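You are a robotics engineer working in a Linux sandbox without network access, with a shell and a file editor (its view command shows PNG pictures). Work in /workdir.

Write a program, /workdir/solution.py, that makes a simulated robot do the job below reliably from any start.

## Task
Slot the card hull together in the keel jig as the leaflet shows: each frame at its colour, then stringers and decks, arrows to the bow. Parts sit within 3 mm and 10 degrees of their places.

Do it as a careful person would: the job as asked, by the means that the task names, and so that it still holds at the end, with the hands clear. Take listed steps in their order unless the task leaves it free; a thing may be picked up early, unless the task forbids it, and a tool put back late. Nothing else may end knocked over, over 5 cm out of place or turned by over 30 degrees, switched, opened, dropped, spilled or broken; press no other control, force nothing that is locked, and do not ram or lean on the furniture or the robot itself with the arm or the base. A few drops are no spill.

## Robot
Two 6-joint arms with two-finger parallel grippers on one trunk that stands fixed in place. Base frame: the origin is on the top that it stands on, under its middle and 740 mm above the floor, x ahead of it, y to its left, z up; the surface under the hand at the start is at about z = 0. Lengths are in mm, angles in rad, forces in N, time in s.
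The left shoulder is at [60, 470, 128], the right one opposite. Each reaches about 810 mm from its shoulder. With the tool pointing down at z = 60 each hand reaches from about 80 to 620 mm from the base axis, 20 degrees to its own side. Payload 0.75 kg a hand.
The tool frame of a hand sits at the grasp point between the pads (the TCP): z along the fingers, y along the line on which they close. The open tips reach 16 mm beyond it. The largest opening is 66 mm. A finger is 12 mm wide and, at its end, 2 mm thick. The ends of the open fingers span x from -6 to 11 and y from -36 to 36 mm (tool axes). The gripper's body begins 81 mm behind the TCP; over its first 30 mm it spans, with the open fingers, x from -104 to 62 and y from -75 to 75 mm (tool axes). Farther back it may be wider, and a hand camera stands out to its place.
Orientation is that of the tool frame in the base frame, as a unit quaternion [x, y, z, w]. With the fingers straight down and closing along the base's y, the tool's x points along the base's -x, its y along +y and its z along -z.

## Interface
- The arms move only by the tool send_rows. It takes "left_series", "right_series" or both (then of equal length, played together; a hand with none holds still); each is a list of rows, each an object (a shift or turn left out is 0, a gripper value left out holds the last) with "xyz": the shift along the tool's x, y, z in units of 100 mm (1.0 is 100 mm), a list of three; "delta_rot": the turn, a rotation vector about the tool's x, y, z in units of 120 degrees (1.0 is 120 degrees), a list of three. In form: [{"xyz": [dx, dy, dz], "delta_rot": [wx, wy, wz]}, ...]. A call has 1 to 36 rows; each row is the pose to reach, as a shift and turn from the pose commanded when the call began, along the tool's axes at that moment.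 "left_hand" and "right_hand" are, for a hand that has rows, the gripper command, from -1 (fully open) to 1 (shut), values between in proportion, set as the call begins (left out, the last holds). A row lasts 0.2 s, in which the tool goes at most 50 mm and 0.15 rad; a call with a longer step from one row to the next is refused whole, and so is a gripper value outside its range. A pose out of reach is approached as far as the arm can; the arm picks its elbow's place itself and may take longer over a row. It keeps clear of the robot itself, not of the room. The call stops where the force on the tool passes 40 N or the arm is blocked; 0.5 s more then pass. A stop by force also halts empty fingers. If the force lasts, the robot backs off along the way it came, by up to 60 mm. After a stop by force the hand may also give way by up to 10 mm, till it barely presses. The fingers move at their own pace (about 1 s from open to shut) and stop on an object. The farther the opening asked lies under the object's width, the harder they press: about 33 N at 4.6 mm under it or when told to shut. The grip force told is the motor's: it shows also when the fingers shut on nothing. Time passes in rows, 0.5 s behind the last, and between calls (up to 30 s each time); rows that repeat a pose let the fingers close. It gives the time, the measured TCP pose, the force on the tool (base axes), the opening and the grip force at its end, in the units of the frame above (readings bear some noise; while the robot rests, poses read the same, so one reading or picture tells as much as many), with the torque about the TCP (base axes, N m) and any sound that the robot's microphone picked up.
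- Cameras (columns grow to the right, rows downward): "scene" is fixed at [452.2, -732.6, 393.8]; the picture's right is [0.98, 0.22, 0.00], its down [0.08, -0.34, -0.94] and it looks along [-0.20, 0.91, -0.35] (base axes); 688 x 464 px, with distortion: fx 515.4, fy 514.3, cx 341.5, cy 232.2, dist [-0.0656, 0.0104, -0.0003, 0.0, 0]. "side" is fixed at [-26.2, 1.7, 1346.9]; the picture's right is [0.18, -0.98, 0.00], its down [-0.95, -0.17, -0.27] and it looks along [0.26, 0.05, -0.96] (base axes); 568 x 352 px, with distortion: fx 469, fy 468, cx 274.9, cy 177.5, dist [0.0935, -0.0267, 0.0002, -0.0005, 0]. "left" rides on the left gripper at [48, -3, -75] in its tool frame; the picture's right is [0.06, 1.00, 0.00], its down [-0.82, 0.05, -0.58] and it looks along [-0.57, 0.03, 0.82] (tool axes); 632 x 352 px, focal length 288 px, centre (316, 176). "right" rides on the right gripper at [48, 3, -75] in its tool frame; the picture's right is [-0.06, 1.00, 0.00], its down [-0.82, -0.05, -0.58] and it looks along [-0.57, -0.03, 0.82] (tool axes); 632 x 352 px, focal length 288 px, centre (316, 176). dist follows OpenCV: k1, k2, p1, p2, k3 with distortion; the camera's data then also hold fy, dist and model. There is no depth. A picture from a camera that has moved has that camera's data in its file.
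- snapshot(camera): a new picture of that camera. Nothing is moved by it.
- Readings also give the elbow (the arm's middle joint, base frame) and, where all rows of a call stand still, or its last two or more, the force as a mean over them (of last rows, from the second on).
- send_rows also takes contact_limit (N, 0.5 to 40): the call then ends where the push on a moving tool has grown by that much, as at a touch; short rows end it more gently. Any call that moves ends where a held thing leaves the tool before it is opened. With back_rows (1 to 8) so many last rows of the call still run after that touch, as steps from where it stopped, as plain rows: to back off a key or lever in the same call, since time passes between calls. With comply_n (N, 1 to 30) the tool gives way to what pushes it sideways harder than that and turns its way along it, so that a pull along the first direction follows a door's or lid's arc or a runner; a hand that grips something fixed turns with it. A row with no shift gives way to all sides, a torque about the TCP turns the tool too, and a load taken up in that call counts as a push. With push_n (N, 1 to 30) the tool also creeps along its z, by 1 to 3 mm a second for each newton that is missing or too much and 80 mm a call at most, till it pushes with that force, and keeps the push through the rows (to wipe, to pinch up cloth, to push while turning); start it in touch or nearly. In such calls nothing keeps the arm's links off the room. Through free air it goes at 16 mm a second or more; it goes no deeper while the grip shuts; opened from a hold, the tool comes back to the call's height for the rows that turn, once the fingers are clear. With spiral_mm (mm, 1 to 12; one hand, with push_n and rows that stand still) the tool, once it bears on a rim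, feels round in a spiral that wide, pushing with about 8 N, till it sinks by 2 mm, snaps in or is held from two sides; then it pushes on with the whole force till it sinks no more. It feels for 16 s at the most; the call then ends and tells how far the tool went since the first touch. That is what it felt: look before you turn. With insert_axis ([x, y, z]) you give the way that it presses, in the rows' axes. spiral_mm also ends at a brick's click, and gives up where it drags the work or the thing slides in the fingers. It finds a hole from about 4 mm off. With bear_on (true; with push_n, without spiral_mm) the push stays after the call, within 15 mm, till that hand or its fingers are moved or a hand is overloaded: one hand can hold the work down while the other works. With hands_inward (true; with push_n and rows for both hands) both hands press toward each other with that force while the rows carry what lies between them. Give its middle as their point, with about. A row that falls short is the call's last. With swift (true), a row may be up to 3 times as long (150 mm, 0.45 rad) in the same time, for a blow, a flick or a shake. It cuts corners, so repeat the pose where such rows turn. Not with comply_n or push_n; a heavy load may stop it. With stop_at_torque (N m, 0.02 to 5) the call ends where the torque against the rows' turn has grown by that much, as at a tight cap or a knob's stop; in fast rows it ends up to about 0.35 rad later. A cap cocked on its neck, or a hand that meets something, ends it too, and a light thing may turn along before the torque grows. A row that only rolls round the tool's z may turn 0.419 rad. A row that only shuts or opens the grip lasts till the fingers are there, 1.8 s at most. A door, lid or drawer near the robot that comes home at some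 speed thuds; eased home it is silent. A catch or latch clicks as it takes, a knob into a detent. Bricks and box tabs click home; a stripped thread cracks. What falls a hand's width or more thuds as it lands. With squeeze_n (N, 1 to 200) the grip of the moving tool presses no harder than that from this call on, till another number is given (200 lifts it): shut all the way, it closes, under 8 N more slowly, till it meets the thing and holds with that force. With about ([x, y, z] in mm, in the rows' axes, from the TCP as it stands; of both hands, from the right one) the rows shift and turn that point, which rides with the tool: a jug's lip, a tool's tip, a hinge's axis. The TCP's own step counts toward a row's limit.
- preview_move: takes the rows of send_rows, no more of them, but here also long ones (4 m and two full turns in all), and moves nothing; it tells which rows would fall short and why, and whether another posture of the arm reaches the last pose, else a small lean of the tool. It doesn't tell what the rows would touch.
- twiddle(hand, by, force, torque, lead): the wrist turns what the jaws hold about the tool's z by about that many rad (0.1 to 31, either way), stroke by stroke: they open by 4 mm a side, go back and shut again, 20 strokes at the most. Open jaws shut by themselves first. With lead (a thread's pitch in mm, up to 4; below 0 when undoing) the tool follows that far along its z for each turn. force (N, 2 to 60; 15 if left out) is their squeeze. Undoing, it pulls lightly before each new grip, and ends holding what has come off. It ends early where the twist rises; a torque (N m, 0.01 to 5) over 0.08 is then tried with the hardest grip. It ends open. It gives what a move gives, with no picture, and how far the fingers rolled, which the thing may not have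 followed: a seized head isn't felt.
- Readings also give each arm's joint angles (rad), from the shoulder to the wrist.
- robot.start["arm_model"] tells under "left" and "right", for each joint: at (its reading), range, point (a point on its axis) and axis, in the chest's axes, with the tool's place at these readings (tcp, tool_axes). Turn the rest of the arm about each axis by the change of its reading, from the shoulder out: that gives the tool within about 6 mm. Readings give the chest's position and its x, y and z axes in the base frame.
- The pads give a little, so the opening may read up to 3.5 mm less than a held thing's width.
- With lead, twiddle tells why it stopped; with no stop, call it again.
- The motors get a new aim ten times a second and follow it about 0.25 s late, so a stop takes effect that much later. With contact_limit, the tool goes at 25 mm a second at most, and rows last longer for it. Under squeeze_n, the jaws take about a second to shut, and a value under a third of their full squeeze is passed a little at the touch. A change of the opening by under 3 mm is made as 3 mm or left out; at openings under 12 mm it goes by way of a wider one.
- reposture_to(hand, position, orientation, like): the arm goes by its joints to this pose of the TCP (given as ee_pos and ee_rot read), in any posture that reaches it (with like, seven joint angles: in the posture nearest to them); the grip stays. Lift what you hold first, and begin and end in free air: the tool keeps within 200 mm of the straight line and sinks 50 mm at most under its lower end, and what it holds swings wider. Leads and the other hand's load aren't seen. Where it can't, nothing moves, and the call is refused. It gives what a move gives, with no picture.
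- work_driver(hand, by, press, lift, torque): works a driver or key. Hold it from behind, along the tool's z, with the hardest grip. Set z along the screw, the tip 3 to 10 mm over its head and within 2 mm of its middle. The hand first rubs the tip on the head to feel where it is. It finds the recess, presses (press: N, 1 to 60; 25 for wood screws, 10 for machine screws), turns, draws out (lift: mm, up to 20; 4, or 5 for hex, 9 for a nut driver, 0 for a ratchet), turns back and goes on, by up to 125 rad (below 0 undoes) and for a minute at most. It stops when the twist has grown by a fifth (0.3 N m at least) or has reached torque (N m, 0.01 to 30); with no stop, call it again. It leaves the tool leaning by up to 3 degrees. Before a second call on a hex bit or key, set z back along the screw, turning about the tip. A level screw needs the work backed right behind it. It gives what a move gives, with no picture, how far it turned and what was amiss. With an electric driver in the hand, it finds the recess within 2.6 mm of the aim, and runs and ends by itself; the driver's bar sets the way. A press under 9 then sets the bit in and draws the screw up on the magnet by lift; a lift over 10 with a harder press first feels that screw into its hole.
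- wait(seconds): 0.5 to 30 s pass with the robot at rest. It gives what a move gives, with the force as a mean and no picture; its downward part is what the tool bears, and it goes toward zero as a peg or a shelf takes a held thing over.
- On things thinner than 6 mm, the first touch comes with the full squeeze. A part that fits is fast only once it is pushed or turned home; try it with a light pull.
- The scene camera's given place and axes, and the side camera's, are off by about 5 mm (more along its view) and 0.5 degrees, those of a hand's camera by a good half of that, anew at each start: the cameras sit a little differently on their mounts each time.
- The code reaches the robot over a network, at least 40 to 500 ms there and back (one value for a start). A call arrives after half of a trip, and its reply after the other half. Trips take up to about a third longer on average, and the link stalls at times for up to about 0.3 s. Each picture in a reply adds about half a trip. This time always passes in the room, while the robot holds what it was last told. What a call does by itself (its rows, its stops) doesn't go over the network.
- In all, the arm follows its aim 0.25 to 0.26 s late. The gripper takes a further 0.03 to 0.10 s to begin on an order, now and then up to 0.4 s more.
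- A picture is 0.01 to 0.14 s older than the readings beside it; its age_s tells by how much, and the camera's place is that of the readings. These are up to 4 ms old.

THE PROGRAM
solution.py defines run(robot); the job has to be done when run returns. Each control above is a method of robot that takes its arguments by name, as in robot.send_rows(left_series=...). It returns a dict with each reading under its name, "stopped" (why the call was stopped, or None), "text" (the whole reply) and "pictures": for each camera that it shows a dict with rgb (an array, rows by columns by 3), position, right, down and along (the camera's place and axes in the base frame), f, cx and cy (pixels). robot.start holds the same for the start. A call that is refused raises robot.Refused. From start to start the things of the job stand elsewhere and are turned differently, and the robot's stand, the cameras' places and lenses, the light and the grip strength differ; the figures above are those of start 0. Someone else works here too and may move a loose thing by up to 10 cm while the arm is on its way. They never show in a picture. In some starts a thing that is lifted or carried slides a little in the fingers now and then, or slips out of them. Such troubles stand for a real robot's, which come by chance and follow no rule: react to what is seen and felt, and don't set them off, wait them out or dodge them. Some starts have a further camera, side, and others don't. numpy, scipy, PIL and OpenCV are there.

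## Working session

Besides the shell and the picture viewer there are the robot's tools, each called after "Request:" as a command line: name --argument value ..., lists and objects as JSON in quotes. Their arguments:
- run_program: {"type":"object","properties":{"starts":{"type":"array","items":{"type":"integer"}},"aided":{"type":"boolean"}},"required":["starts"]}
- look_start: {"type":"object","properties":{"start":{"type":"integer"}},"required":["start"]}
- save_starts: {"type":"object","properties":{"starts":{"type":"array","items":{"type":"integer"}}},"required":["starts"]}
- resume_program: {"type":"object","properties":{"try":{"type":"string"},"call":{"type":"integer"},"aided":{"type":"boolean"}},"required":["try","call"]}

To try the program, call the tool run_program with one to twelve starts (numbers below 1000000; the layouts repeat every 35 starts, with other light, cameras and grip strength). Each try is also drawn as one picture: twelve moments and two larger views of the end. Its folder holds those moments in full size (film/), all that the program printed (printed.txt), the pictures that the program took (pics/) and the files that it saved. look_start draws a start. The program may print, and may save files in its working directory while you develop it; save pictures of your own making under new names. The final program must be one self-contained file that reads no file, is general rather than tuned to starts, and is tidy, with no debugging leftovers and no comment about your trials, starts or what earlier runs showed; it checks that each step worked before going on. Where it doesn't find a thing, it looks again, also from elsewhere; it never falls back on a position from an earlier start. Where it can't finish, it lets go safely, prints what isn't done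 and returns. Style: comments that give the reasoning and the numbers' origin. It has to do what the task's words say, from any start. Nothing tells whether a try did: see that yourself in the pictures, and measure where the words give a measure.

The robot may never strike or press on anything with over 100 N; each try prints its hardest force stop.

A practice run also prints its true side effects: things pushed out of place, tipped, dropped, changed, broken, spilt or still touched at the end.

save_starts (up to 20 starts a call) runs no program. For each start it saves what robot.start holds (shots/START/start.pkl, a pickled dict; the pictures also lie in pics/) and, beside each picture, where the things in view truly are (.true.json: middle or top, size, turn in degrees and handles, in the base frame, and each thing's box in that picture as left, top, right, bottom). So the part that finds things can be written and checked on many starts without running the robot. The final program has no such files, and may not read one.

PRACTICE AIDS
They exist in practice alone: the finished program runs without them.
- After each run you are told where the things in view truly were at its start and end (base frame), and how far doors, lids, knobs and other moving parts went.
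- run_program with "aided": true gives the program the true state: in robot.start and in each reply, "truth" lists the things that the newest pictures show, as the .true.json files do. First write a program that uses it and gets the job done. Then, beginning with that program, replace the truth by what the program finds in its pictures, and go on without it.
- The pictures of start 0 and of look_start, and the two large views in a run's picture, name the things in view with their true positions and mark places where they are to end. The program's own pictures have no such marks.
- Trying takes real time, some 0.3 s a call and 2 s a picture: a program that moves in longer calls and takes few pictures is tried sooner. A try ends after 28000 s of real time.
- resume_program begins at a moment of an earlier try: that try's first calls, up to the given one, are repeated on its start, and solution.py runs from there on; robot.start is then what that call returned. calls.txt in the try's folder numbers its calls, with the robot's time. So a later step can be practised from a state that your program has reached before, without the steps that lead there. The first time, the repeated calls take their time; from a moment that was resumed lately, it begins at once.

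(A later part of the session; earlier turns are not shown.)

```bash
cd /workdir; ls; wc -l src/*.py; cat build.sh mkdev.sh; cat dev/resume.txt
```

```text
build.sh
dev
g
mkdev.sh
mont.py
pics
runs
shots
solution.py
src
src_006
start0
v
   99 src/a_head.py
  194 src/b_models.py
  163 src/c_view.py
  275 src/d_world.py
  173 src/e_hand.py
  119 src/f_room.py
  121 src/g_rig.py
   98 src/h_find.py
   68 src/i_parts.py
  311 src/j_job.py
 1621 total
#!/bin/sh
cat /workdir/src/[a-z]_*.py > /workdir/dev/hull.py
#!/bin/sh
# solution.py = the program + a logging wrapper (development only)
/workdir/build.sh
{ cat /workdir/dev/hull.py; cat <<'X'


import sys, types; sys.path.insert(0, '/workdir/dev'); import wrap; cv2.setNumThreads(1)
_H = types.SimpleNamespace(**globals())
def run(robot): wrap.main(_H, robot)
X
} > /workdir/solution.py
/workdir/runs/007_start5 356
```

```bash
cd /workdir; cat src/a_head.py src/b_models.py src/c_view.py
```

```text
"""Slots the card hull together in the keel jig.

The slots are 0.6 mm wider than the card, while the hands lie millimetres and degrees from where
they are read. So nothing is done by readings alone. Models of the bench and the parts are laid over
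the hand cameras' pictures, edge on edge, and one Kalman filter keeps what that tells about the arms
and the parts. While one hand sets a part in, the other watches from the side.

Lengths are in mm and angles in rad unless degrees are named. Poses are 4 x 4 matrices. The bench
frame has its origin on the table under the middle of the frame rack, y to the bow and z up.
"""
import itertools

import cv2
import numpy as np
from numpy.linalg import inv, norm, solve
from scipy.optimize import linear_sum_assignment
from scipy.spatial import ConvexHull


# ---------------------------------------------------------------- poses

UP = np.array([0.0, 0.0, 1.0])
DOWN = np.diag([-1.0, 1.0, -1.0])  # the tool with its fingers straight down


def skew(v):
    return np.array([[0, -v[2], v[1]], [v[2], 0, -v[0]], [-v[1], v[0], 0]], float)


def rotation(vector):
    return cv2.Rodrigues(np.asarray(vector, float))[0]


def rotation_vector(matrix):
    q = quaternion(matrix)
    return q[:3] * 2 * np.arctan2(norm(q[:3]), q[3]) / max(norm(q[:3]), 1e-12)


def quaternion(m):
    """[x, y, z, w] with w >= 0, taken from the best conditioned row of the outer product."""
    trace = m[0, 0] + m[1, 1] + m[2, 2]
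    outer = np.empty((4, 4))
    outer[:3, :3] = m + m.T + (1 - trace) * np.eye(3)
    outer[3] = outer[:, 3] = m[2, 1] - m[1, 2], m[0, 2] - m[2, 0], m[1, 0] - m[0, 1], 1 + trace
    q = outer[outer.diagonal().argmax()]
    return q / norm(q) * (1 if q[3] >= 0 else -1)


def from_quaternion(q):
    q = np.asarray(q, float) / norm(q)
    s = skew(q[:3])
    return np.eye(3) + 2 * q[3] * s + 2 * s @ s


def pose(turn=np.eye(3), at=(0, 0, 0)):
    m = np.eye(4)
    m[:3, :3], m[:3, 3] = turn, at
    return m


def shift(x=0.0, y=0.0, z=0.0):
    return pose(at=(x, y, z))


def turn(x=0.0, y=0.0, z=0.0):
    """The pose that turns by a rotation vector given in degrees."""
    return pose(rotation(np.radians([x, y, z])))


def nudge(twist):
    """The pose that shifts by twist[:3] and turns by twist[3:]."""
    return pose(rotation(twist[3:]), twist[:3])


def difference(a, b):
    """The shift and turn that lead from pose a to pose b, in the axes that both are given in."""
    return np.r_[b[:3, 3] - a[:3, 3], rotation_vector(b[:3, :3] @ a[:3, :3].T)]


def adjoint(m):
    """Carries a twist from the axes of pose m to the axes that m is given in."""
    a = np.zeros((6, 6))
    a[:3, :3] = a[3:, 3:] = m[:3, :3]
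    a[:3, 3:] = skew(m[:3, 3]) @ m[:3, :3]
    return a


def carry(m, points):
    return np.asarray(points) @ m[:3, :3].T + m[:3, 3]


def heading(m):
    """The turn of a pose about the vertical, in degrees; a lean does not count."""
    return np.degrees(np.arctan2(m[1, 0] - m[0, 1], m[0, 0] + m[1, 1]))


def spread(shifts, degrees):
    """Standard deviations of a pose: along x, y, z and about x, y, z."""
    return np.r_[np.broadcast_to(shifts, 3), np.radians(np.broadcast_to(degrees, 3))]


# ---------------------------------------------------------------- models

# Colours as the cameras give them on faces that look up; upright faces are about half as bright.
# 'none' stands for whatever hides things and has no colour to rely on.
PAINT = dict(none=(128, 128, 128), table=(235, 205, 150), mat=(65, 113, 80), wood=(190, 152, 90),
             block=(200, 165, 100), card=(175, 150, 92), flute=(148, 137, 100), grey=(180, 188, 154),
             steel=(220, 220, 190), red=(220, 52, 38), orange=(222, 102, 26), yellow=(235, 180, 28),
             green=(26, 120, 75), teal=(50, 170, 150), blue=(57, 117, 205), purple=(110, 65, 125),
             pink=(238, 130, 130), black=(46, 45, 37), white=(225, 235, 208), lawn=(44, 170, 112),
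             slate=(155, 163, 146), ink=(30, 30, 30))

# The kit's dimensions, here and in the functions below, are measured from close pictures of it,
# to about 0.2 mm. All card is 4 thick and all slots are 4.6 wide, most with a mouth 2.5 wider a side.
# Frames in the leaflet's order, bow to stern: half-widths at the top, 20 up, and at the foot.
FRAMES = dict(red=(21, 17.2, 10), orange=(32, 26, 17), yellow=(39, 32.5, 20), green=(44, 37.4, 23),
              teal=(46, 40, 25), blue=(46, 40.6, 26.7), purple=(45, 39.9, 27), pink=(42, 37.2, 25),
              black=(38, 33.3, 22))
UNSLOTTED = ('red', 'orange', 'black')  # the stringers end between orange and black
STATIONS = {colour: 145 - 42 * i for i, colour in enumerate(FRAMES)}  # slots along the keel
TABS = (166, 124, 82, -2, -44, -86, -128, -170)
# Decks in the leaflet's order: colour, half-widths along it, its two slots, its place along the keel.
DECKS = dict(bow=('red', [(31.5, -52), (21, -11), (2, 52)], (10, -32), 156),
             fore=('white', [(46, -62), (44.3, -21), (39.2, 21), (32.3, 62)], (42, -42), 40),
             middle=('lawn', [(45, -41), (46, 0), (46, 41)], (21, -21), -65),
             stern=('slate', [(36.1, -51), (38, -32), (42, 10), (45, 51)], (31, -11), -159))
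JIG_X = -118
KEEL_SEAT = shift(JIG_X, 5, 14)
KEEL_REST = shift(138, 5, 6)
STRINGER_RESTS = (shift(74, 0, 6), shift(106, 0, 6))
RACK_SLOTS = [shift(0, y, 6) for y in range(-160, 161, 40)]


class Shape:
    """Flat faces with a paint each, and the edges at which they meet."""

    def __init__(self):
        self.faces, self.paints, self.normals, self.lifts, self.edges = [], [], [], [], []

    def face(self, points, paint, normal, lift=0.0):
        self.faces.append(np.asarray(points, float))
        self.paints.append(paint)
        self.normals.append(normal)
        self.lifts.append(lift)  # a print is drawn this far over what it is printed on
        return len(self.faces) - 1

    def prism(self, outline, axis, low, high, paint, rim=None):
        outline = np.array(outline, float)
        ahead = np.roll(outline, -1, 0)
        sense = np.sign(np.sum(outline[:, 0] * ahead[:, 1] - outline[:, 1] * ahead[:, 0]))
        a, b = np.insert(outline, axis, low, 1), np.insert(outline, axis, high, 1)
        foot, top = self.face(a, paint, -np.eye(3)[axis]), self.face(b, paint, np.eye(3)[axis])
        for i, d in enumerate(ahead - outline):
            j = (i + 1) % len(outline)
            normal = np.insert(sense * np.array([d[1], -d[0]]) / norm(d), axis, 0)
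            side = self.face([a[i], a[j], b[j], b[i]], rim or paint, normal)
            self.edges += [(a[i], a[j], foot, side), (b[i], b[j], top, side), (a[j], b[j], side, top + 1 + j)]
        return self

    def box(self, x, y, z, paint):
        return self.prism(rectangle(x, y), 2, *z, paint)

    def mark(self, outline, axis, at, paint, facing=1, lift=0.3):
        points = np.insert(np.array(outline, float), axis, at, 1)
        face = self.face(points, paint, facing * np.eye(3)[axis], lift)
        self.edges += [(points[i - 1], points[i], face, face) for i in range(len(points))]
        return self

    def screen(self, points):
        """A convex body that only hides what lies behind it."""
        points = np.array(points, float)
        hull = ConvexHull(points)
        for corners, plane in zip(hull.simplices, hull.equations):
            self.face(points[corners], 'none', plane[:3])
        return self

    def done(self):
        self.corners = np.vstack(self.faces)
        self.cuts = np.cumsum([0] + [len(face) for face in self.faces])
        self.normals, self.lifts = np.array(self.normals, float), np.array(self.lifts)
        self.colours = np.array([PAINT[paint] for paint in self.paints], float)
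        self.starts, self.ends = (np.array([e[k] for e in self.edges]).reshape(-1, 3) for k in (0, 1))
        self.between = np.array([e[2:] for e in self.edges], int).reshape(-1, 2)
        return self


def rectangle(x, y):
    return [(x[0], y[0]), (x[1], y[0]), (x[1], y[1]), (x[0], y[1])]


def mirrored(half):
    return half + [(-across, along) for across, along in half[::-1]]


def notch(middle, top, depth):
    """A slot with its mouth, as part of an outline that runs towards lower numbers."""
    return [(middle + x, top - z) for x, z in mirrored([(4.8, 0), (2.3, 4), (2.3, depth)])]


def bench_shape():
    shape = Shape()

    def cheeks(axis, middle, span, foot, top):
        for side in (-1, 1):
            outline = [(2.3, foot), (11.5, foot), (11.5, top), (5.3, top), (2.3, top - 3.5)]
            shape.prism([(middle + side * x, z) for x, z in outline], axis, *span, 'block')

    def screw(x, y, z):
        corners = np.arange(6) * np.pi / 3
        shape.mark(np.c_[x + 3.8 * np.cos(corners), y + 3.8 * np.sin(corners)], 2, z + 0.5, 'steel')

    shape.face(np.insert(rectangle((-900, 900), (-900, 900)), 2, 0, 1), 'table', UP, -0.3)
    shape.mark(rectangle((-180, 170), (-360, 360)), 2, 0, 'mat', lift=0)
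    shape.screen([(x, y, z) for x, z in ((160, 0), (310, 260), (310, 0)) for y in (-200, 200)])  # leaflet
    # The jig: a board with three pairs of cheeks, a stop at each end and the arrow to the bow.
    shape.box((JIG_X - 32, JIG_X + 32), (-218, 202), (0, 14), 'wood')
    for y in (-165, 3, 129):
        cheeks(1, JIG_X, (y - 10, y + 10), 14, 31)
    for stop in ([(-215.7, 14), (-205.6, 14), (-205.6, 28), (-209.6, 32), (-215.7, 32)],
                 [(179.7, 14), (191.7, 14), (191.7, 24), (186.6, 24)]):
        shape.prism(stop, 0, JIG_X - 12, JIG_X + 12, 'block')
    shape.mark([(JIG_X - 28, 176), (JIG_X - 14, 176), (JIG_X - 21, 191)], 2, 14, 'red', lift=0.1)
    # The rack of the frames, and the two rests of the stringers and the keel.
    shape.box((-35, 35), (-186, 186), (0, 6), 'wood')
    for slot in RACK_SLOTS:
        cheeks(0, slot[1, 3], (-25, 25), 6, 22)
    for side in (-1, 1):
        for x, y, z in ((JIG_X + 22 * side, -206, 14), (JIG_X + 22 * side, 190, 14),
                        (29 * side, -180, 6), (29 * side, 180, 6)):
            screw(x, y, z)
        span = (95 * side - 11, 95 * side + 11)
        shape.box((60, 152), span, (0, 6), 'wood')
        for x, top in ((74, 13), (106, 13), (138, 24)):
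            cheeks(1, x, span, 6, top)
    return shape.done()


# Each part has its origin in the middle of its lower edge or face, and the bench's axes when seated.

def keel_shape():
    shape, outline = Shape(), [(-210, 0), (174, 0), (210, 52)]
    for colour, y in STATIONS.items():
        if y + 21 in TABS:
            outline += [(y + 21 + d, z) for d, z in mirrored([(6, 52), (6, 55.5), (3.5, 60)])]
        outline += notch(y, 52, 26)
        for side in (-1, 1):
            shape.mark(rectangle((y - 8, y + 8), (8.5, 24.5)), 0, 2 * side, colour, side)
    return shape.prism(outline + [(-210, 52)], 0, -2, 2, 'card', 'flute').done()


def frame_shape(colour):
    top, waist, foot = FRAMES[colour]
    half = [(2.3, 24), (2.3, 4), (4.8, 0), (foot, 0), (waist, 20), (top, 50)]
    if colour not in UNSLOTTED:
        half += notch(22, 50, 16)
    return Shape().prism(mirrored(half), 1, -2, 2, colour).done()


def stringer_shape():
    return Shape().prism(mirrored([(139.5, 0), (142.5, 3), (142.5, 16)]), 0, -2, 2, 'grey', 'flute').done()


def deck_shape(name):
    paint, side, slots, _ = DECKS[name]
    shape = Shape().prism(mirrored(side), 2, 0, 4, paint, 'flute')
    for y in slots:
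        shape.mark(rectangle((-2.3, 2.3), (y - 6.3, y + 6.3)), 2, 4, 'none')
    if name != 'bow':  # the bow deck's own point is its arrow
        shape.mark([(-3.7, slots[0] + 8.3), (3.7, slots[0] + 8.3), (0, slots[0] + 16)], 2, 4, 'ink')
    knob = np.mean(slots)
    return shape.box((-12, 12), (knob - 9, knob + 9), (4, 19), 'block').done()


# The middle of the fingertips in the tool frame, and three straight edges of a finger that its own
# camera sees in outline (y counts from the pad). Both are measured from the hand cameras' pictures.
TIP = np.array([3.3, 0.0, 15.8])
FINGER_EDGES = (((17.4, 21.5, -29), (9.2, 4.5, 11)), ((6, 0, 15.84), (0, 0, 15.84)),
                ((-2.2, 0.2, 14), (-19, 4.9, -33)))


def finger_shape(side):
    """A finger, grown by 1 mm so that no edge is sought right at its rim."""
    wedge = [(x, y, 17) for x in (-2.5, 9.2) for y in (-0.8, 3.2)]
    knee = [(21.2, 5, -43), (21.2, 28.5, -43), (-24.5, 5, -44), (-24.5, 28.5, -44)]
    root = [(x, y, z) for x, z in ((24, -43), (32, -52), (32, -66), (-32, -66), (-25, -44)) for y in (5, 42)]
    flip = (1, side, 1)
    return Shape().screen(np.multiply(wedge + knee, flip)).screen(np.multiply(root, flip)).done()


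def gripper_shape():
    """The gripper's body and wrist, as the other cameras see them."""
    return Shape().screen(list(itertools.product((-104, 62), (-75, 75), (-81, -130)))).screen(
        list(itertools.product((-40, 40), (-40, 40), (-130, -240)))).done()


# ---------------------------------------------------------------- pictures

NEAR = 8.0  # nothing nearer to a camera is drawn
# From the logarithms of red, green and blue to brightness and two hues. A shadow changes only the first.
HUES = np.array([[1, 1, 1], [1, -1, 0], [1, 1, -2]]) / np.sqrt([[3], [2], [6]])


def hues_of(rgb):
    return (np.log(np.add(rgb, 10.0)) @ HUES.T).astype(np.float32)


def cut_near(corners):
    kept = []
    for a, b in zip(corners, np.roll(corners, -1, 0)):
        if a[2] >= NEAR:
            kept.append(a)
        if (a[2] >= NEAR) != (b[2] >= NEAR):
            kept.append(a + (b - a) * (NEAR - a[2]) / (b[2] - a[2]))
    return np.array(kept)


def sample(image, pixels):
    return cv2.remap(image, pixels.astype(np.float32), None, cv2.INTER_LINEAR, borderMode=cv2.BORDER_REPLICATE)


class Picture:
    """A picture freed from its lens's distortion."""

    def __init__(self, data):
        self.focal, self.centre = data['f'], np.array([data['cx'], data['cy']]) - 0.5
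        self.read = pose(from_quaternion(quaternion(np.array([data['right'], data['down'], data['along']]).T)),
                         data['position'])
        self.rgb = np.ascontiguousarray(data['rgb'])
        if data.get('dist') is not None:
            lens, ideal = (np.array([[self.focal, 0, self.centre[0]], [0, fy, self.centre[1]], [0, 0, 1]])
                           for fy in (data.get('fy', self.focal), self.focal))
            self.rgb = cv2.undistort(self.rgb, lens, np.array(data['dist'], float), None, ideal)
        self.size = np.array(self.rgb.shape[1::-1])
        self.smooth = cv2.GaussianBlur(self.rgb.astype(np.float32), (0, 0), 0.6)
        self.hues = hues_of(self.smooth)

    def pixels(self, points):
        return self.focal * points[..., :2] / np.maximum(points[..., 2:], NEAR) + self.centre

    def slopes(self, points, normals):
        """How far the pictures of points move along the normals under a twist in the camera's axes."""
        j = self.focal / points[:, 2:] * np.c_[normals, -np.sum(normals * points[:, :2], 1) / points[:, 2]]
        return np.c_[j, np.cross(points, j)]

    def steps(self, pixels, normals, expected, reach):
        """The four likeliest steps of colour within reach along each normal: offsets and weights.

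        expected holds the step that the model predicts, or zeros where it can't tell.
        """
        t = np.arange(-reach - 1, reach + 1.01, 0.5)
        line = pixels[:, None] + t[:, None] * normals[:, None]
        beside = (normals[:, ::-1] * (1.2, -1.2))[:, None]
        colour = sum(sample(self.smooth, line + k * beside) for k in (-1, 0, 1)) / 3
        rise = colour[:, 4:] - colour[:, :-4]
        # Hue counts for more than brightness, which shadows change too.
        relative = rise / (cv2.blur(colour, (9, 1))[:, 2:-2] + 10) @ HUES.T * (0.5, 1.5, 1.5)
        expected = expected * (0.3, 1.5, 1.5)
        size, wanted = norm(relative, axis=2), norm(expected, axis=1, keepdims=True)
        likeness = np.einsum('nsk,nk->ns', relative, expected) / np.maximum(size * wanted, 1e-9)
        weight = np.where(wanted > 0.2, np.clip(1.2 * likeness + 0.3, 0, 1), 0.5) * size**2 / (size**2 + 0.12**2)
        height = norm(rise @ HUES.T * (0.7, 1.3, 1.3), axis=2)
        a, b, c = height[:, :-2], height[:, 1:-1], height[:, 2:]
        weight = np.where((b >= a) & (b > c), weight[:, 1:-1], 0)
        offset = t[3:-3] + np.clip(0.25 * (a - c) / np.minimum(a - 2 * b + c, -1e-9), -0.5, 0.5)
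        best = np.argsort(-weight, 1)[:, :4]
        return np.take_along_axis(offset, best, 1), np.take_along_axis(weight, best, 1)


def match(offsets, weights, width):
    """Shares each model edge out among the steps near it. Gives where it is drawn to, and how firmly."""
    share = weights * np.exp(-0.5 * (offsets / width) ** 2)
    total = share.sum(1)
    return (share * offsets).sum(1) / np.maximum(total, 1e-9), total / (total + 0.15)


class Drawing:
    """What a camera would see of some shapes: the face and its nearness (1 / depth) at each pixel."""

    def __init__(self, picture, camera, items):
        self.picture = picture
        self.items = [(shape, inv(camera) @ place) for shape, place in items]
        self.firsts = np.cumsum([0] + [len(shape.faces) for shape, _ in items])
        self.face = np.full(picture.size[::-1], -1, np.int32)
        self.near = np.zeros(picture.size[::-1], np.float32)
        for first, (shape, place) in zip(self.firsts, self.items):
            self.draw(first, shape, place)
        # The last entry of each table stands for the pixels that show nothing.
        lit = [shape.colours * (0.6 + 0.4 * np.clip(shape.normals @ place[2, :3], -0.3, 1))[:, None] for shape, place in items]
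        self.hues = hues_of(np.vstack(lit + [(0, 0, 0)]))
        self.paints = np.array([paint for shape, _ in items for paint in shape.paints] + ['none'])
        self.owner = np.r_[np.repeat(np.arange(len(items)), np.diff(self.firsts)), -1]

    def draw(self, first, shape, place):
        picture, heads = self.picture, shape.cuts[:-1]
        corners, normals = carry(place, shape.corners), shape.normals @ place[:3, :3].T
        planes, pixels = np.sum(normals * corners[heads], 1), picture.pixels(corners)
        nearest, farthest = np.minimum.reduceat(corners[:, 2], heads), np.maximum.reduceat(corners[:, 2], heads)
        inside = ((np.maximum.reduceat(pixels, heads) > 0) & (np.minimum.reduceat(pixels, heads) < picture.size)).all(1)
        xs, ys = (((np.arange(n) - c) / picture.focal).astype(np.float32) for n, c in zip(picture.size, picture.centre))
        for k in np.flatnonzero((planes < -0.5) & (farthest > NEAR) & (inside | (nearest < NEAR))):
            own = slice(*shape.cuts[k:k + 2])
            outline = pixels[own] if nearest[k] >= NEAR else picture.pixels(cut_near(corners[own]))
            x0, y0 = np.maximum(outline.min(0), 0).astype(int)
            x1, y1 = np.minimum(outline.max(0) + 2, picture.size).astype(int)
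            if x1 <= x0 or y1 <= y0:
                continue
            mask = np.zeros((y1 - y0, x1 - x0), np.uint8)
            cv2.fillPoly(mask, [np.round((outline - (x0, y0)) * 16).astype(np.int32)], 1, shift=4)
            a, b, c = (normals[k] / (planes[k] + shape.lifts[k])).tolist()
            near = np.minimum(a * xs[x0:x1] + (b * ys[y0:y1, None] + c), 1 / max(float(nearest[k]) - 2, NEAR))
            mask = mask.view(bool) & (near > self.near[y0:y1, x0:x1])
            np.copyto(self.near[y0:y1, x0:x1], near, where=mask)
            self.face[y0:y1, x0:x1][mask] = first + k

    def surface(self, pitch):
        """Pixels on a grid that show a known paint: their faces, and their points in the camera's axes."""
        rows, columns = np.nonzero((self.paints != 'none')[self.face[::pitch, ::pitch]])
        rows, columns = rows * pitch, columns * pitch
        rays = np.c_[(np.c_[columns, rows] - self.picture.centre) / self.picture.focal, np.ones(len(rows))]
        return self.face[rows, columns], rays / self.near[rows, columns, None]

    def edges(self, index, pitch=5.0):
        """Points on the visible edges of one item: in its own axes, as pixels, with the edges' normals
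        in the picture, the steps of colour to expect there and the number of points on the same edge."""
        (shape, place), picture = self.items[index], self.picture
        a, b = carry(place, shape.starts), carry(place, shape.ends)
        normals = shape.normals[shape.between]
        facing = np.sum(normals @ place[:3, :3].T * a[:, None], 2) < 0
        marked = (np.sum(normals[:, 0] * normals[:, 1], 1) < 0.8) | (shape.between[:, 0] == shape.between[:, 1])
        shown = np.flatnonzero(((facing[:, 0] != facing[:, 1]) | (facing[:, 0] & marked))
                               & (np.maximum(a[:, 2], b[:, 2]) > NEAR))
        a, b = a[shown], b[shown]
        depth = b[:, 2:] - a[:, 2:]
        cut = a + (b - a) * (NEAR - a[:, 2:]) / np.where(np.abs(depth) < 1e-9, 1e-9, depth)
        a, b = np.where(a[:, 2:] < NEAR, cut, a), np.where(b[:, 2:] < NEAR, cut, b)
        start, run = picture.pixels(a), picture.pixels(b) - picture.pixels(a)
        length = norm(run, axis=1)
        count = np.where(length < 3.5, 0, np.maximum(1, (length - 2) // pitch)).astype(int)
        i = np.repeat(np.arange(len(shown)), count)
        along = (np.arange(len(i)) - np.repeat(np.cumsum(count) - count, count) + 0.5) / count[i]
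        pixels = start[i] + run[i] * along[:, None]
        inside = ((pixels > 3) & (pixels < picture.size - 4)).all(1)
        i, along, pixels = i[inside], along[inside], pixels[inside]
        across = run[i, ::-1] * (-1, 1) / length[i, None]
        along = along / b[i, 2] / (along / b[i, 2] + (1 - along) / a[i, 2])  # from the picture into space
        points = a[i] + (b - a)[i] * along[:, None]
        # An edge shows if one of its own faces lies beside it, and nothing nearer on the other side.
        sides = [tuple(np.round(pixels + k * across).astype(int).T[::-1]) for k in (-1.6, 1.6)]
        left, right = (self.face[side] for side in sides)
        own = [(shape.between[shown[i]] + self.firsts[index] == face[:, None]).any(1) for face in (left, right)]
        behind = [self.near[side] < 1 / (0.97 * points[:, 2] - 2) for side in sides]
        seen = (left != right) & (own[0] | own[1]) & (own[0] | behind[0]) & (own[1] | behind[1])
        told = (self.paints[left] != 'none') & (self.paints[right] != 'none') & (self.paints[left] != self.paints[right])
        expected = (self.hues[right] - self.hues[left]) * told[:, None]
        fellows = np.bincount(i[seen], minlength=len(shown))[i]
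        return [v[seen] for v in (carry(inv(place), points), pixels, across, expected, fellows)]
```

```bash
cd /workdir; cat src/d_world.py src/e_hand.py
```

```text
# ---------------------------------------------------------------- the filter

class Body:
    """A shape whose pose the filter keeps: on the bench or, if it has a holder, in that hand or body."""

    def __init__(self, world, name, shape):
        self.world, self.name, self.shape = world, name, shape
        self.index = world.reserve(np.ones(6))
        self.anchor = self.holder = None  # no anchor: its place isn't known
        self.rest = 0.0                   # the height of what it lies on before it is set in

    def put(self, anchor, doubt, about=(0, 0, 0)):
        self.anchor = anchor
        self.world.forget(self.index, spread(0.01, 0.01))
        self.loosen(doubt, about)

    def loosen(self, doubt, about=(0, 0, 0)):
        """Allows that it has shifted, or turned about one of its points, since it was last seen."""
        spreading = adjoint(shift(*about)) * doubt
        self.world.covariance[np.ix_(self.index, self.index)] += spreading @ spreading.T

    def own(self):
        return self.anchor @ nudge(self.world.x[self.index])

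    def locate(self):
        """Its pose on the bench, and the twist that each of the filter's states gives that."""
        frame, slopes = self.holder.locate() if self.holder else (np.eye(4), self.world.blank())
        place = frame @ self.own()
        slopes[:, self.index] = adjoint(place)
        return place, slopes

    @property
    def place(self):
        return self.locate()[0]


class FixedCamera:
    def __init__(self, world, picture):
        self.world, self.read = world, picture.read
        self.index = world.reserve(spread((5, 5, 10), 0.5))  # as far off as the task says

    def camera(self):
        base, slopes = self.world.base()
        place = base @ self.read @ nudge(self.world.x[self.index])
        slopes[:, self.index] = adjoint(place)
        return place, slopes


def climb(score, covariance, random, counts, keep=25):
    """The best twist under a Gaussian prior, by drawing ever closer round the best draws.

    score(twists, stage) rates many twists at once; it should judge more sharply at later stages.
    """
    values, axes = np.linalg.eigh(covariance)
    scale = axes * np.sqrt(np.maximum(values, 0))
    best, scatter = np.zeros((1, 6)), 1.3 * np.eye(6)
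    for stage, count in enumerate(counts):
        draws = best[random.integers(len(best), size=count)] + random.normal(size=(count, 6)) @ scatter
        draws[:len(best)] = best
        marks = score(draws @ scale.T, stage) - 0.003 * np.sum(draws**2, 1)
        best = draws[np.argsort(-marks)[:keep]]
        scatter = 0.5 * np.linalg.cholesky(np.cov(best.T) + 1e-5 * np.eye(6)).T
    return scale @ best[0]


def least_steps(slopes, covariance):
    """The least unlikely steps of the state that bring about each of six twists."""
    gain = covariance @ slopes.T
    return gain @ inv(slopes @ gain + 1e-10 * np.eye(6))


class World:
    """What is known of the bench, the arms and the parts: one state x with its covariance."""

    def __init__(self):
        self.x, self.covariance = np.zeros(0), np.zeros((0, 0))
        self.random = np.random.default_rng(0)
        self.hands, self.parts = [], []
        # The search for the bench starts in the middle of what both arms reach, and is wide.
        self.stand, self.index = shift(350, 50), self.reserve(spread((60, 80, 1), (0.15, 0.15, 4)))
        self.bench = Body(self, 'bench', bench_shape())
        self.bench.put(np.eye(4), np.zeros(6))
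        self.edges = []  # what the last fit found of each body in each picture

    def reserve(self, doubt):
        first, count = len(self.x), len(doubt)
        self.x, self.covariance = np.pad(self.x, (0, count)), np.pad(self.covariance, (0, count))
        index = np.arange(first, first + count)
        self.forget(index, doubt)
        return index

    def forget(self, index, doubt, kept=0.0):
        """Lets states fade to zero, where they have the given doubt; kept is the share that stays."""
        self.x[index] *= kept
        self.covariance[index] *= kept
        self.covariance[:, index] *= kept
        self.unsettle(index, doubt * np.sqrt(1 - kept**2))

    def unsettle(self, index, doubt):
        self.covariance[index, index] += doubt**2

    def blank(self):
        return np.zeros((6, len(self.x)))

    def base(self):
        """The robot's base in the bench frame, and its slopes."""
        slopes = self.blank()
        slopes[:, self.index] = -np.eye(6)
        return inv(self.stand @ nudge(self.x[self.index])), slopes

    def bodies(self):
        return [self.bench] + [part for part in self.parts if part.anchor is not None]

    def screens(self, viewer):
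        return [item for hand in self.hands for item in hand.screens(hand is not viewer)]

    def draw(self, picture, viewer, extra=(), without=None):
        items = [(body.shape, body.place) for body in self.bodies() if body is not without]
        return Drawing(picture, viewer.camera()[0], items + list(extra) + self.screens(viewer))

    def relative(self, body, camera):
        """A body's pose in a camera's axes, and the slopes of that."""
        (place, slopes), back = body.locate(), inv(camera[0])
        return back @ place, adjoint(back) @ (slopes - camera[1])

    def lock(self, picture, viewer):
        """Brings the model roughly onto a picture that it is far from, by the hues of whole faces."""
        camera = viewer.camera()
        drawing = Drawing(picture, camera[0], [(body.shape, body.place) for body in self.bodies()])
        faces, points = drawing.surface(4)
        # The table's far reaches are left out: the model knows nothing of what stands there.
        near = (np.abs(carry(camera[0], points)[:, :2] + (25, 0)) < (215, 400)).all(1)
        chosen = self.random.permutation(np.flatnonzero(near))[:700]
        if len(chosen) < 100:
            return
        points, wanted = points[chosen].astype(np.float32), (drawing.hues[faces[chosen]] * (0.3, 1, 1)).astype(np.float32)
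        free = (Drawing(picture, camera[0], self.screens(viewer)).face < 0).astype(np.float32)[..., None]
        free[[0, -1]] = free[:, [0, -1]] = 0
        blurs = (7, 5, 3.5, 2.5, 2, 1.5, 1.5)
        layers = {b: cv2.GaussianBlur(np.dstack([picture.hues * np.float32((0.3, 1, 1)) * free, free]), (0, 0), b)
                  for b in set(blurs)}

        def likeness(twists, stage):
            v, w = (part[:, None].astype(np.float32) for part in (twists[:, :3], twists[:, 3:]))
            step = v + np.cross(w, points)
            seen = sample(layers[blurs[stage]], picture.pixels(points + step + np.cross(w, step) / 2))
            weight = seen[..., 3:]
            seen, total = seen[..., :3] / np.maximum(weight, 0.05), weight.sum(1, keepdims=True) + 1
            a, b = (c - np.sum(weight * c, 1, keepdims=True) / total for c in (seen, wanted))
            ab, aa, bb = (np.sum(weight * c, (1, 2)) for c in (a * b, a * a, b * b))
            return ab / np.sqrt(aa * bb + 1e-6) * np.minimum(1, total.ravel() / 250)

        slopes = self.relative(self.bench, camera)[1]
        twist = climb(likeness, slopes @ self.covariance @ slopes.T, self.random, (1500, 600, 400, 400, 300, 300, 300))
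        self.x += least_steps(slopes, self.covariance) @ twist

    def measure(self, views, bodies, covariance, widest):
        """Seeks steps of colour across the model's edges, each body's as far as it is in doubt."""
        found = []
        for picture, viewer in views:
            drawing, camera = self.draw(picture, viewer), viewer.camera()
            for index, body in enumerate(self.bodies()):
                if body not in bodies or not len(body.shape.edges) or not len((edges := drawing.edges(index))[0]):
                    continue
                points, pixels, normals, expected, fellows = edges
                place, slopes = self.relative(body, camera)
                rows = picture.slopes(carry(place, points), normals)
                doubt = np.sqrt(np.sum(rows @ (slopes @ covariance @ slopes.T) * rows, 1))
                reach = int(np.clip(3 * np.percentile(doubt, 80) + 3, 3, widest))
                offsets, weights = picture.steps(pixels, normals, expected, reach)
                # Points on one edge share its error in the model, so many count little more than a few.
                found.append(dict(picture=picture, viewer=viewer, body=body, points=points, pixels=pixels,
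                                  normals=normals, offsets=offsets, weights=weights, worth=1 / (1 + fellows / 10),
                                  rows=rows, slopes=slopes, doubt=doubt))
        return found

    def search(self, found, covariance):
        """Moves the first body, and all that goes with it, to where most edges meet a step."""
        if sum(len(f['rows']) for f in found) < 8:
            return
        lead = found[0]['slopes']
        steps = least_steps(lead, covariance)
        rows = np.vstack([f['rows'] @ (f['slopes'] @ steps) for f in found]).astype(np.float32)
        offsets, weights, worth, doubt = (np.concatenate([f[key] for f in found]).astype(np.float32)
                                          for key in ('offsets', 'weights', 'worth', 'doubt'))
        some = self.random.choice(len(rows), min(len(rows), 250), replace=False, p=worth / worth.sum())
        rows, offsets, weights = rows[some], offsets[some].T, weights[some].T
        widths = np.geomspace(np.clip(0.5 * np.median(doubt), 1, 3), 0.8, 5).tolist()

        def met(twists, stage):
            moved = twists.astype(np.float32) @ rows.T
            return np.max([w / (1 + ((o - moved) / widths[stage]) ** 2) for o, w in zip(offsets, weights)], 0).mean(1)

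        self.x += steps @ climb(met, lead @ covariance @ lead.T, self.random, (1200, 500, 300, 300, 300))

    def refine(self, found, prior, widths):
        """Gauss-Newton steps on the edges and the prior. Gives the covariance that results."""
        known = information = inv(self.covariance)
        for width in widths:
            information, pull = known.copy(), known @ (prior - self.x)
            for f in found:
                place, slopes = self.relative(f['body'], f['viewer'].camera())
                points = carry(place, f['points'])
                gone = np.sum((f['picture'].pixels(points) - f['pixels']) * f['normals'], 1)
                miss, firm = match(f['offsets'] - gone[:, None], f['weights'], width)
                f['support'] = np.average(firm, weights=f['worth'])
                rows = f['picture'].slopes(points, f['normals'])
                weighted = rows.T * firm * f['worth'] / width**2
                information += slopes.T @ (weighted @ rows) @ slopes
                pull += slopes.T @ (weighted @ miss)
            self.x += solve(information, pull)
        return inv(information)

    def fit(self, views, doubtful, far):
        """Moves the state onto some pictures. Gives the covariance that goes with it, and the edges."""
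        prior, covariance, fixed = self.x.copy(), self.covariance, []
        steady = [body for body in self.bodies() if body not in doubtful and body.holder is None]
        for picture, viewer in views:
            if far:
                self.lock(picture, viewer)
                slopes = self.relative(self.bench, viewer.camera())[1]
                covariance = inv(inv(covariance) + slopes.T @ np.diag(spread(6, 1) ** -2) @ slopes)
            found = self.measure([(picture, viewer)], steady, covariance, 14)
            self.search(found, covariance)
            fixed += self.measure([(picture, viewer)], steady, covariance, 5) if far else found
            covariance = self.refine(fixed, prior, (1.5, 1.5, 1, 1))
        # The doubtful bodies are sought one by one, once the rest is in place, in all pictures at once.
        for body in doubtful:
            riders = [rider for rider in self.bodies() if rider.holder is body and rider not in doubtful]
            self.search(self.measure(views, [body] + riders, covariance, 24), covariance)
        found = self.measure(views, self.bodies(), covariance, 4)
        return self.refine(found, prior, (1.5, 1.2, 1, 0.8, 0.8, 0.8)), found

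    def support(self, body, fewest=12, unseen=0.0):
        """The share of a body's edge points that the last fit bore out, in the picture that did it worst."""
        return min([f['support'] for f in self.edges if f['body'] is body and len(f['rows']) >= fewest], default=unseen)

    def see(self, views, doubtful=(), far=False):
        """Takes pictures in, each with its viewer, and tells if they fitted.

        A true fit bears out 55 to 80 % of the edges and a false one under half, so a poor fit is tried
        again from farther off and the best is kept. A glimpse of the bench is too little to judge by.
        """
        prior, fits = self.x, []
        for attempt in range(4):
            self.x = prior.copy()
            covariance, self.edges = self.fit(views, doubtful, far or attempt > 1)
            fits.append((self.support(self.bench, 80, unseen=0.0 if attempt else 1.0), self.x, covariance, self.edges))
            if fits[-1][0] > 0.55:
                break
        support, self.x, covariance, self.edges = max(fits, key=lambda fit: fit[0])
        if support < 0.35:
            self.x = prior
            return False
        self.covariance = (covariance + covariance.T) / 2
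        return True

    def seek(self, views, part, guesses, about=(0, 0, 0), bonus=None, also=()):
        """Fits a part from guesses at its pose, each with its doubt, and tells if the best one is borne out.

        Without a bonus that tells like poses apart, the first good fit is taken.
        """
        fits = [(0.42, part.anchor, self.x, self.covariance)]  # as it was; wrong fits reach about 0.35
        for guess, doubt in guesses:
            self.x, self.covariance = fits[0][2].copy(), fits[0][3].copy()
            part.put(guess, doubt, about)
            merit = self.see(views, [*also, part]) * self.support(part)
            if merit > fits[0][0]:
                fits.append((merit + (bonus() if bonus else 0), guess, self.x, self.covariance))
            if merit > 0.55 and not bonus:
                break
        _, part.anchor, self.x, self.covariance = max(fits, key=lambda fit: fit[0])
        return len(fits) > 1


# ---------------------------------------------------------------- the arms

JOINTS = [0, 1, 3, 4, 5, 6]  # the third of the seven readings is no joint
WRIST = 200.0                # from the wrist's axes to the TCP
WANDER = spread(1.5, 0.4)    # what the joints' zero errors leave unexplained of a hand's pose


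class Chain:
    """An arm's joints, from the robot's own description of them."""

    def __init__(self, model, chest):
        self.zero, self.limits = np.array(model['at'])[JOINTS], np.array(model['range'])[JOINTS]
        self.points, axes = carry(chest, np.array(model['point'])[JOINTS]), np.array(model['axis'])[JOINTS] @ chest[:3, :3].T
        self.axes = axes / norm(axes, axis=1, keepdims=True)
        self.tool = chest @ pose(from_quaternion(quaternion(np.array(model['tool_axes']).T)), model['tcp'])

    def forward(self, q):
        """The tool's pose, and the joints' places and axes."""
        m, places, axes = np.eye(4), [], []
        for point, axis, angle in zip(self.points, self.axes, q - self.zero):
            places.append(m[:3, :3] @ point + m[:3, 3])
            axes.append(m[:3, :3] @ axis)
            r = rotation(axis * angle)
            m = m @ pose(r, point - r @ point)
        return m @ self.tool, np.array(places), np.array(axes)

    def inverse(self, goal, q):
        """The joints for a pose, on from those given; None if it is out of reach."""
        for _ in range(25):
            now, places, axes = self.forward(q)
            miss = difference(now, goal)
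            if norm(miss[:3]) < 0.02 and norm(miss[3:]) < 1e-4:
                return q
            step = solve(np.vstack([np.cross(axes, now[:3, 3] - places).T, axes.T]) + 1e-9 * np.eye(6), miss)
            q = q + step * min(1, 0.5 / np.abs(step).max())
            if q[2] < self.limits[2, 0]:
                break
        return None

    def reach(self, goal):
        """The joints for a pose, with the elbow up and the wrist unwound; None if it is out of reach."""
        q, wrist = self.zero.copy(), carry(goal, (0, 0, -WRIST)) - self.points[0]
        now = self.tool[:3, 3] - self.points[0]
        q[0] += np.arctan2(np.cross(now, wrist) @ self.axes[0], now[:2] @ wrist[:2])
        tool, _, axes = self.forward(q)
        q[5] += np.radians(heading(goal @ inv(tool))) * np.sign(axes[5, 2])
        q = self.inverse(goal, q)
        return None if q is None else (q + np.pi) % (2 * np.pi) - np.pi

    def play(self, q):
        """The middle and the half-width of the band in which friction holds each joint off its command.

        Measured by moving the joints to and fro. The shoulder's band grows with the lever it carries.
        """
        tool, places, axes = self.forward(q)
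        lever = -np.cross(axes[1], tool[:3, 3] - places[1])[2]
        return (np.array([0, 0.053 * (lever - 70), 7.3, 0, 0, 0]) / 1000,
                np.array([2.3, 6 + 0.028 * lever, 8.5, 3.1, 4.4, 2.8]) / 1000)

    def room(self, q):
        """How far the nearest joint is from its stop, the wrist from being straight, or the elbow nearly so."""
        return min(np.min(q - self.limits[:, 0]), np.min(self.limits[:, 1] - q), q[4] - 0.15, (q[2] - 0.15) / 2)


def mount_from_fingers(picture, mount, opening):
    """The camera's pose in the tool frame, from the outline of the open fingers against the bench."""
    lines = [np.linspace(a, b, 4 + int(norm(np.subtract(a, b)) / 2.5)) + (0, opening / 2, 0) for a, b in FINGER_EDGES]
    lines += [line[::-1] * (1, -1, 1) for line in lines]

    def outline(camera):
        pixels = [picture.pixels(carry(inv(camera), line)) for line in lines]
        runs = [(u[-1] - u[0]) / norm(u[-1] - u[0]) for u in pixels]
        normals = [np.tile((-run[1], run[0]), (len(u), 1)) for run, u in zip(runs, pixels)]
        return carry(inv(camera), np.vstack(lines)), np.vstack(pixels), np.vstack(normals)

    # First a grid of shifts, four times as wide as the mounts scatter: it gets brighter across the outline.
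    light = cv2.GaussianBlur(np.log(picture.smooth.max(2) + 15), (0, 0), 1.5)
    slope = np.dstack([cv2.Sobel(light, -1, 1, 0), cv2.Sobel(light, -1, 0, 1)]) / 8
    points, _, normals = outline(mount)
    shifts = np.array(list(itertools.product(np.linspace(-8, 8, 23), np.linspace(-8, 8, 23), np.linspace(-14, 14, 21))))
    marks = np.tanh(np.sum(sample(slope, picture.pixels(points - shifts[:, None])) * normals, 2) / 0.08).mean(1)
    error = np.r_[shifts[marks.argmax()], 0, 0, 0]
    known = np.diag(spread((2, 2, 4), 0.2) ** -2)
    for width in (3, 2, 1.5, 1, 0.8, 0.8):
        points, pixels, normals = outline(mount @ nudge(error))
        miss, firm = match(*picture.steps(pixels, normals, np.tile((2.0, 0, 0), (len(pixels), 1)), 5), width)
        rows = -picture.slopes(points, normals)
        error += solve(rows.T * firm @ rows + known, rows.T @ (firm * miss) - known @ error)
    return mount @ nudge(error), firm.mean()


class Hand:
    """One arm: where it truly is, by its readings and the filter, and what it was last told."""

    def __init__(self, world, name, start):
        self.world, self.name, self.side = world, name, 1 if name == 'left' else -1
        chest = pose(from_quaternion(quaternion(np.array(start['chest axes']).T)), start['chest position'])
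        self.chain = Chain(start['arm_model'][name], chest)
        self.zeros = world.reserve(np.full(6, 0.04))  # they turn the tool by the task's 2 to 6 degrees
        self.wander = world.reserve(WANDER)
        self.fingers, self.gripper = [finger_shape(side) for side in (-1, 1)], gripper_shape()
        self.sent = self.seen_at = self.cache = None
        self.lag = np.zeros(6)  # what the joints trail by, beyond what play() expects
        self.take(start)
        self.mount = self.told_mount = inv(self.read) @ Picture(start['pictures'][name]).read

    def take(self, reply):
        self.read = pose(from_quaternion(reply[self.name + '_ee_rot']), reply[self.name + '_ee_pos'])
        self.opening = reply[self.name + '_opening']
        # The joint readings come in steps of 1.5 mrad; the pose is read more finely.
        coarse = np.array(reply[self.name + '_joint angles'])[JOINTS]
        fine = self.chain.inverse(self.read, coarse)
        self.q = coarse if fine is None else fine

    def take_picture(self, picture):
        """The joints creep after a move, so the picture's own pose is newer than the last readings."""
        self.read = picture.read @ inv(self.told_mount)
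        fine = self.chain.inverse(self.read, self.q)
        self.q = self.q if fine is None else fine

    def age(self):
        """Lets the filter know how far the arm has moved since it last took part in a picture."""
        if self.seen_at is not None:
            gone = difference(self.seen_at, self.read)
            gone = np.hypot(norm(gone[:3]), 150 * norm(gone[3:]))
            self.world.forget(self.wander, WANDER, min(0.995, np.exp(-0.5 * (gone / 120) ** 2)))
        self.seen_at = self.read

    def locate(self):
        """The tool's pose on the bench, and its slopes."""
        x = self.world.x
        key = np.r_[self.q, x[self.world.index], x[self.zeros], x[self.wander], len(x)].tobytes()
        if self.cache is None or self.cache[0] != key:
            base, slopes = self.world.base()
            tool, places, axes = self.chain.forward(self.q + x[self.zeros])
            tool = base @ tool @ nudge(x[self.wander])
            slopes[:, self.zeros] = adjoint(base) @ np.vstack([np.cross(places, axes).T, axes.T])
            slopes[:, self.wander] = adjoint(tool)
            self.cache = key, tool, slopes
        return self.cache[1], self.cache[2].copy()

    @property
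    def tool(self):
        return self.locate()[0]

    def camera(self):
        tool, slopes = self.locate()
        return tool @ self.mount, slopes

    def joints(self, tool, near=None):
        """What the joints must read for the tool to be truly there on the bench; None if they can't."""
        x = self.world.x
        goal = inv(self.world.base()[0]) @ tool @ inv(nudge(x[self.wander]))
        q = self.chain.reach(goal) if near is None else self.chain.inverse(goal, near + x[self.zeros])
        return None if q is None else q - x[self.zeros]

    def commands(self, path):
        """The poses to command so that the joints, trailing as they do, pass through those of the path.

        A joint that is to move is led by the edge of its band. One that is to stay gets the middle.
        """
        poses, way = [], np.zeros(6)
        for before, q in zip([self.q] + path, path):
            way = np.clip(way + (q - before) / 0.001, -1, 1)
            middle, half = self.chain.play(q)
            poses.append(self.chain.forward(q - middle - self.lag + way * half)[0])
        return poses, np.abs(way) == 1

    def screens(self, whole):
        fingers = [(shape, self.tool @ shift(y=side * self.opening / 2)) for shape, side in zip(self.fingers, (-1, 1))]
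        return fingers + [(self.gripper, self.tool)] * whole
```

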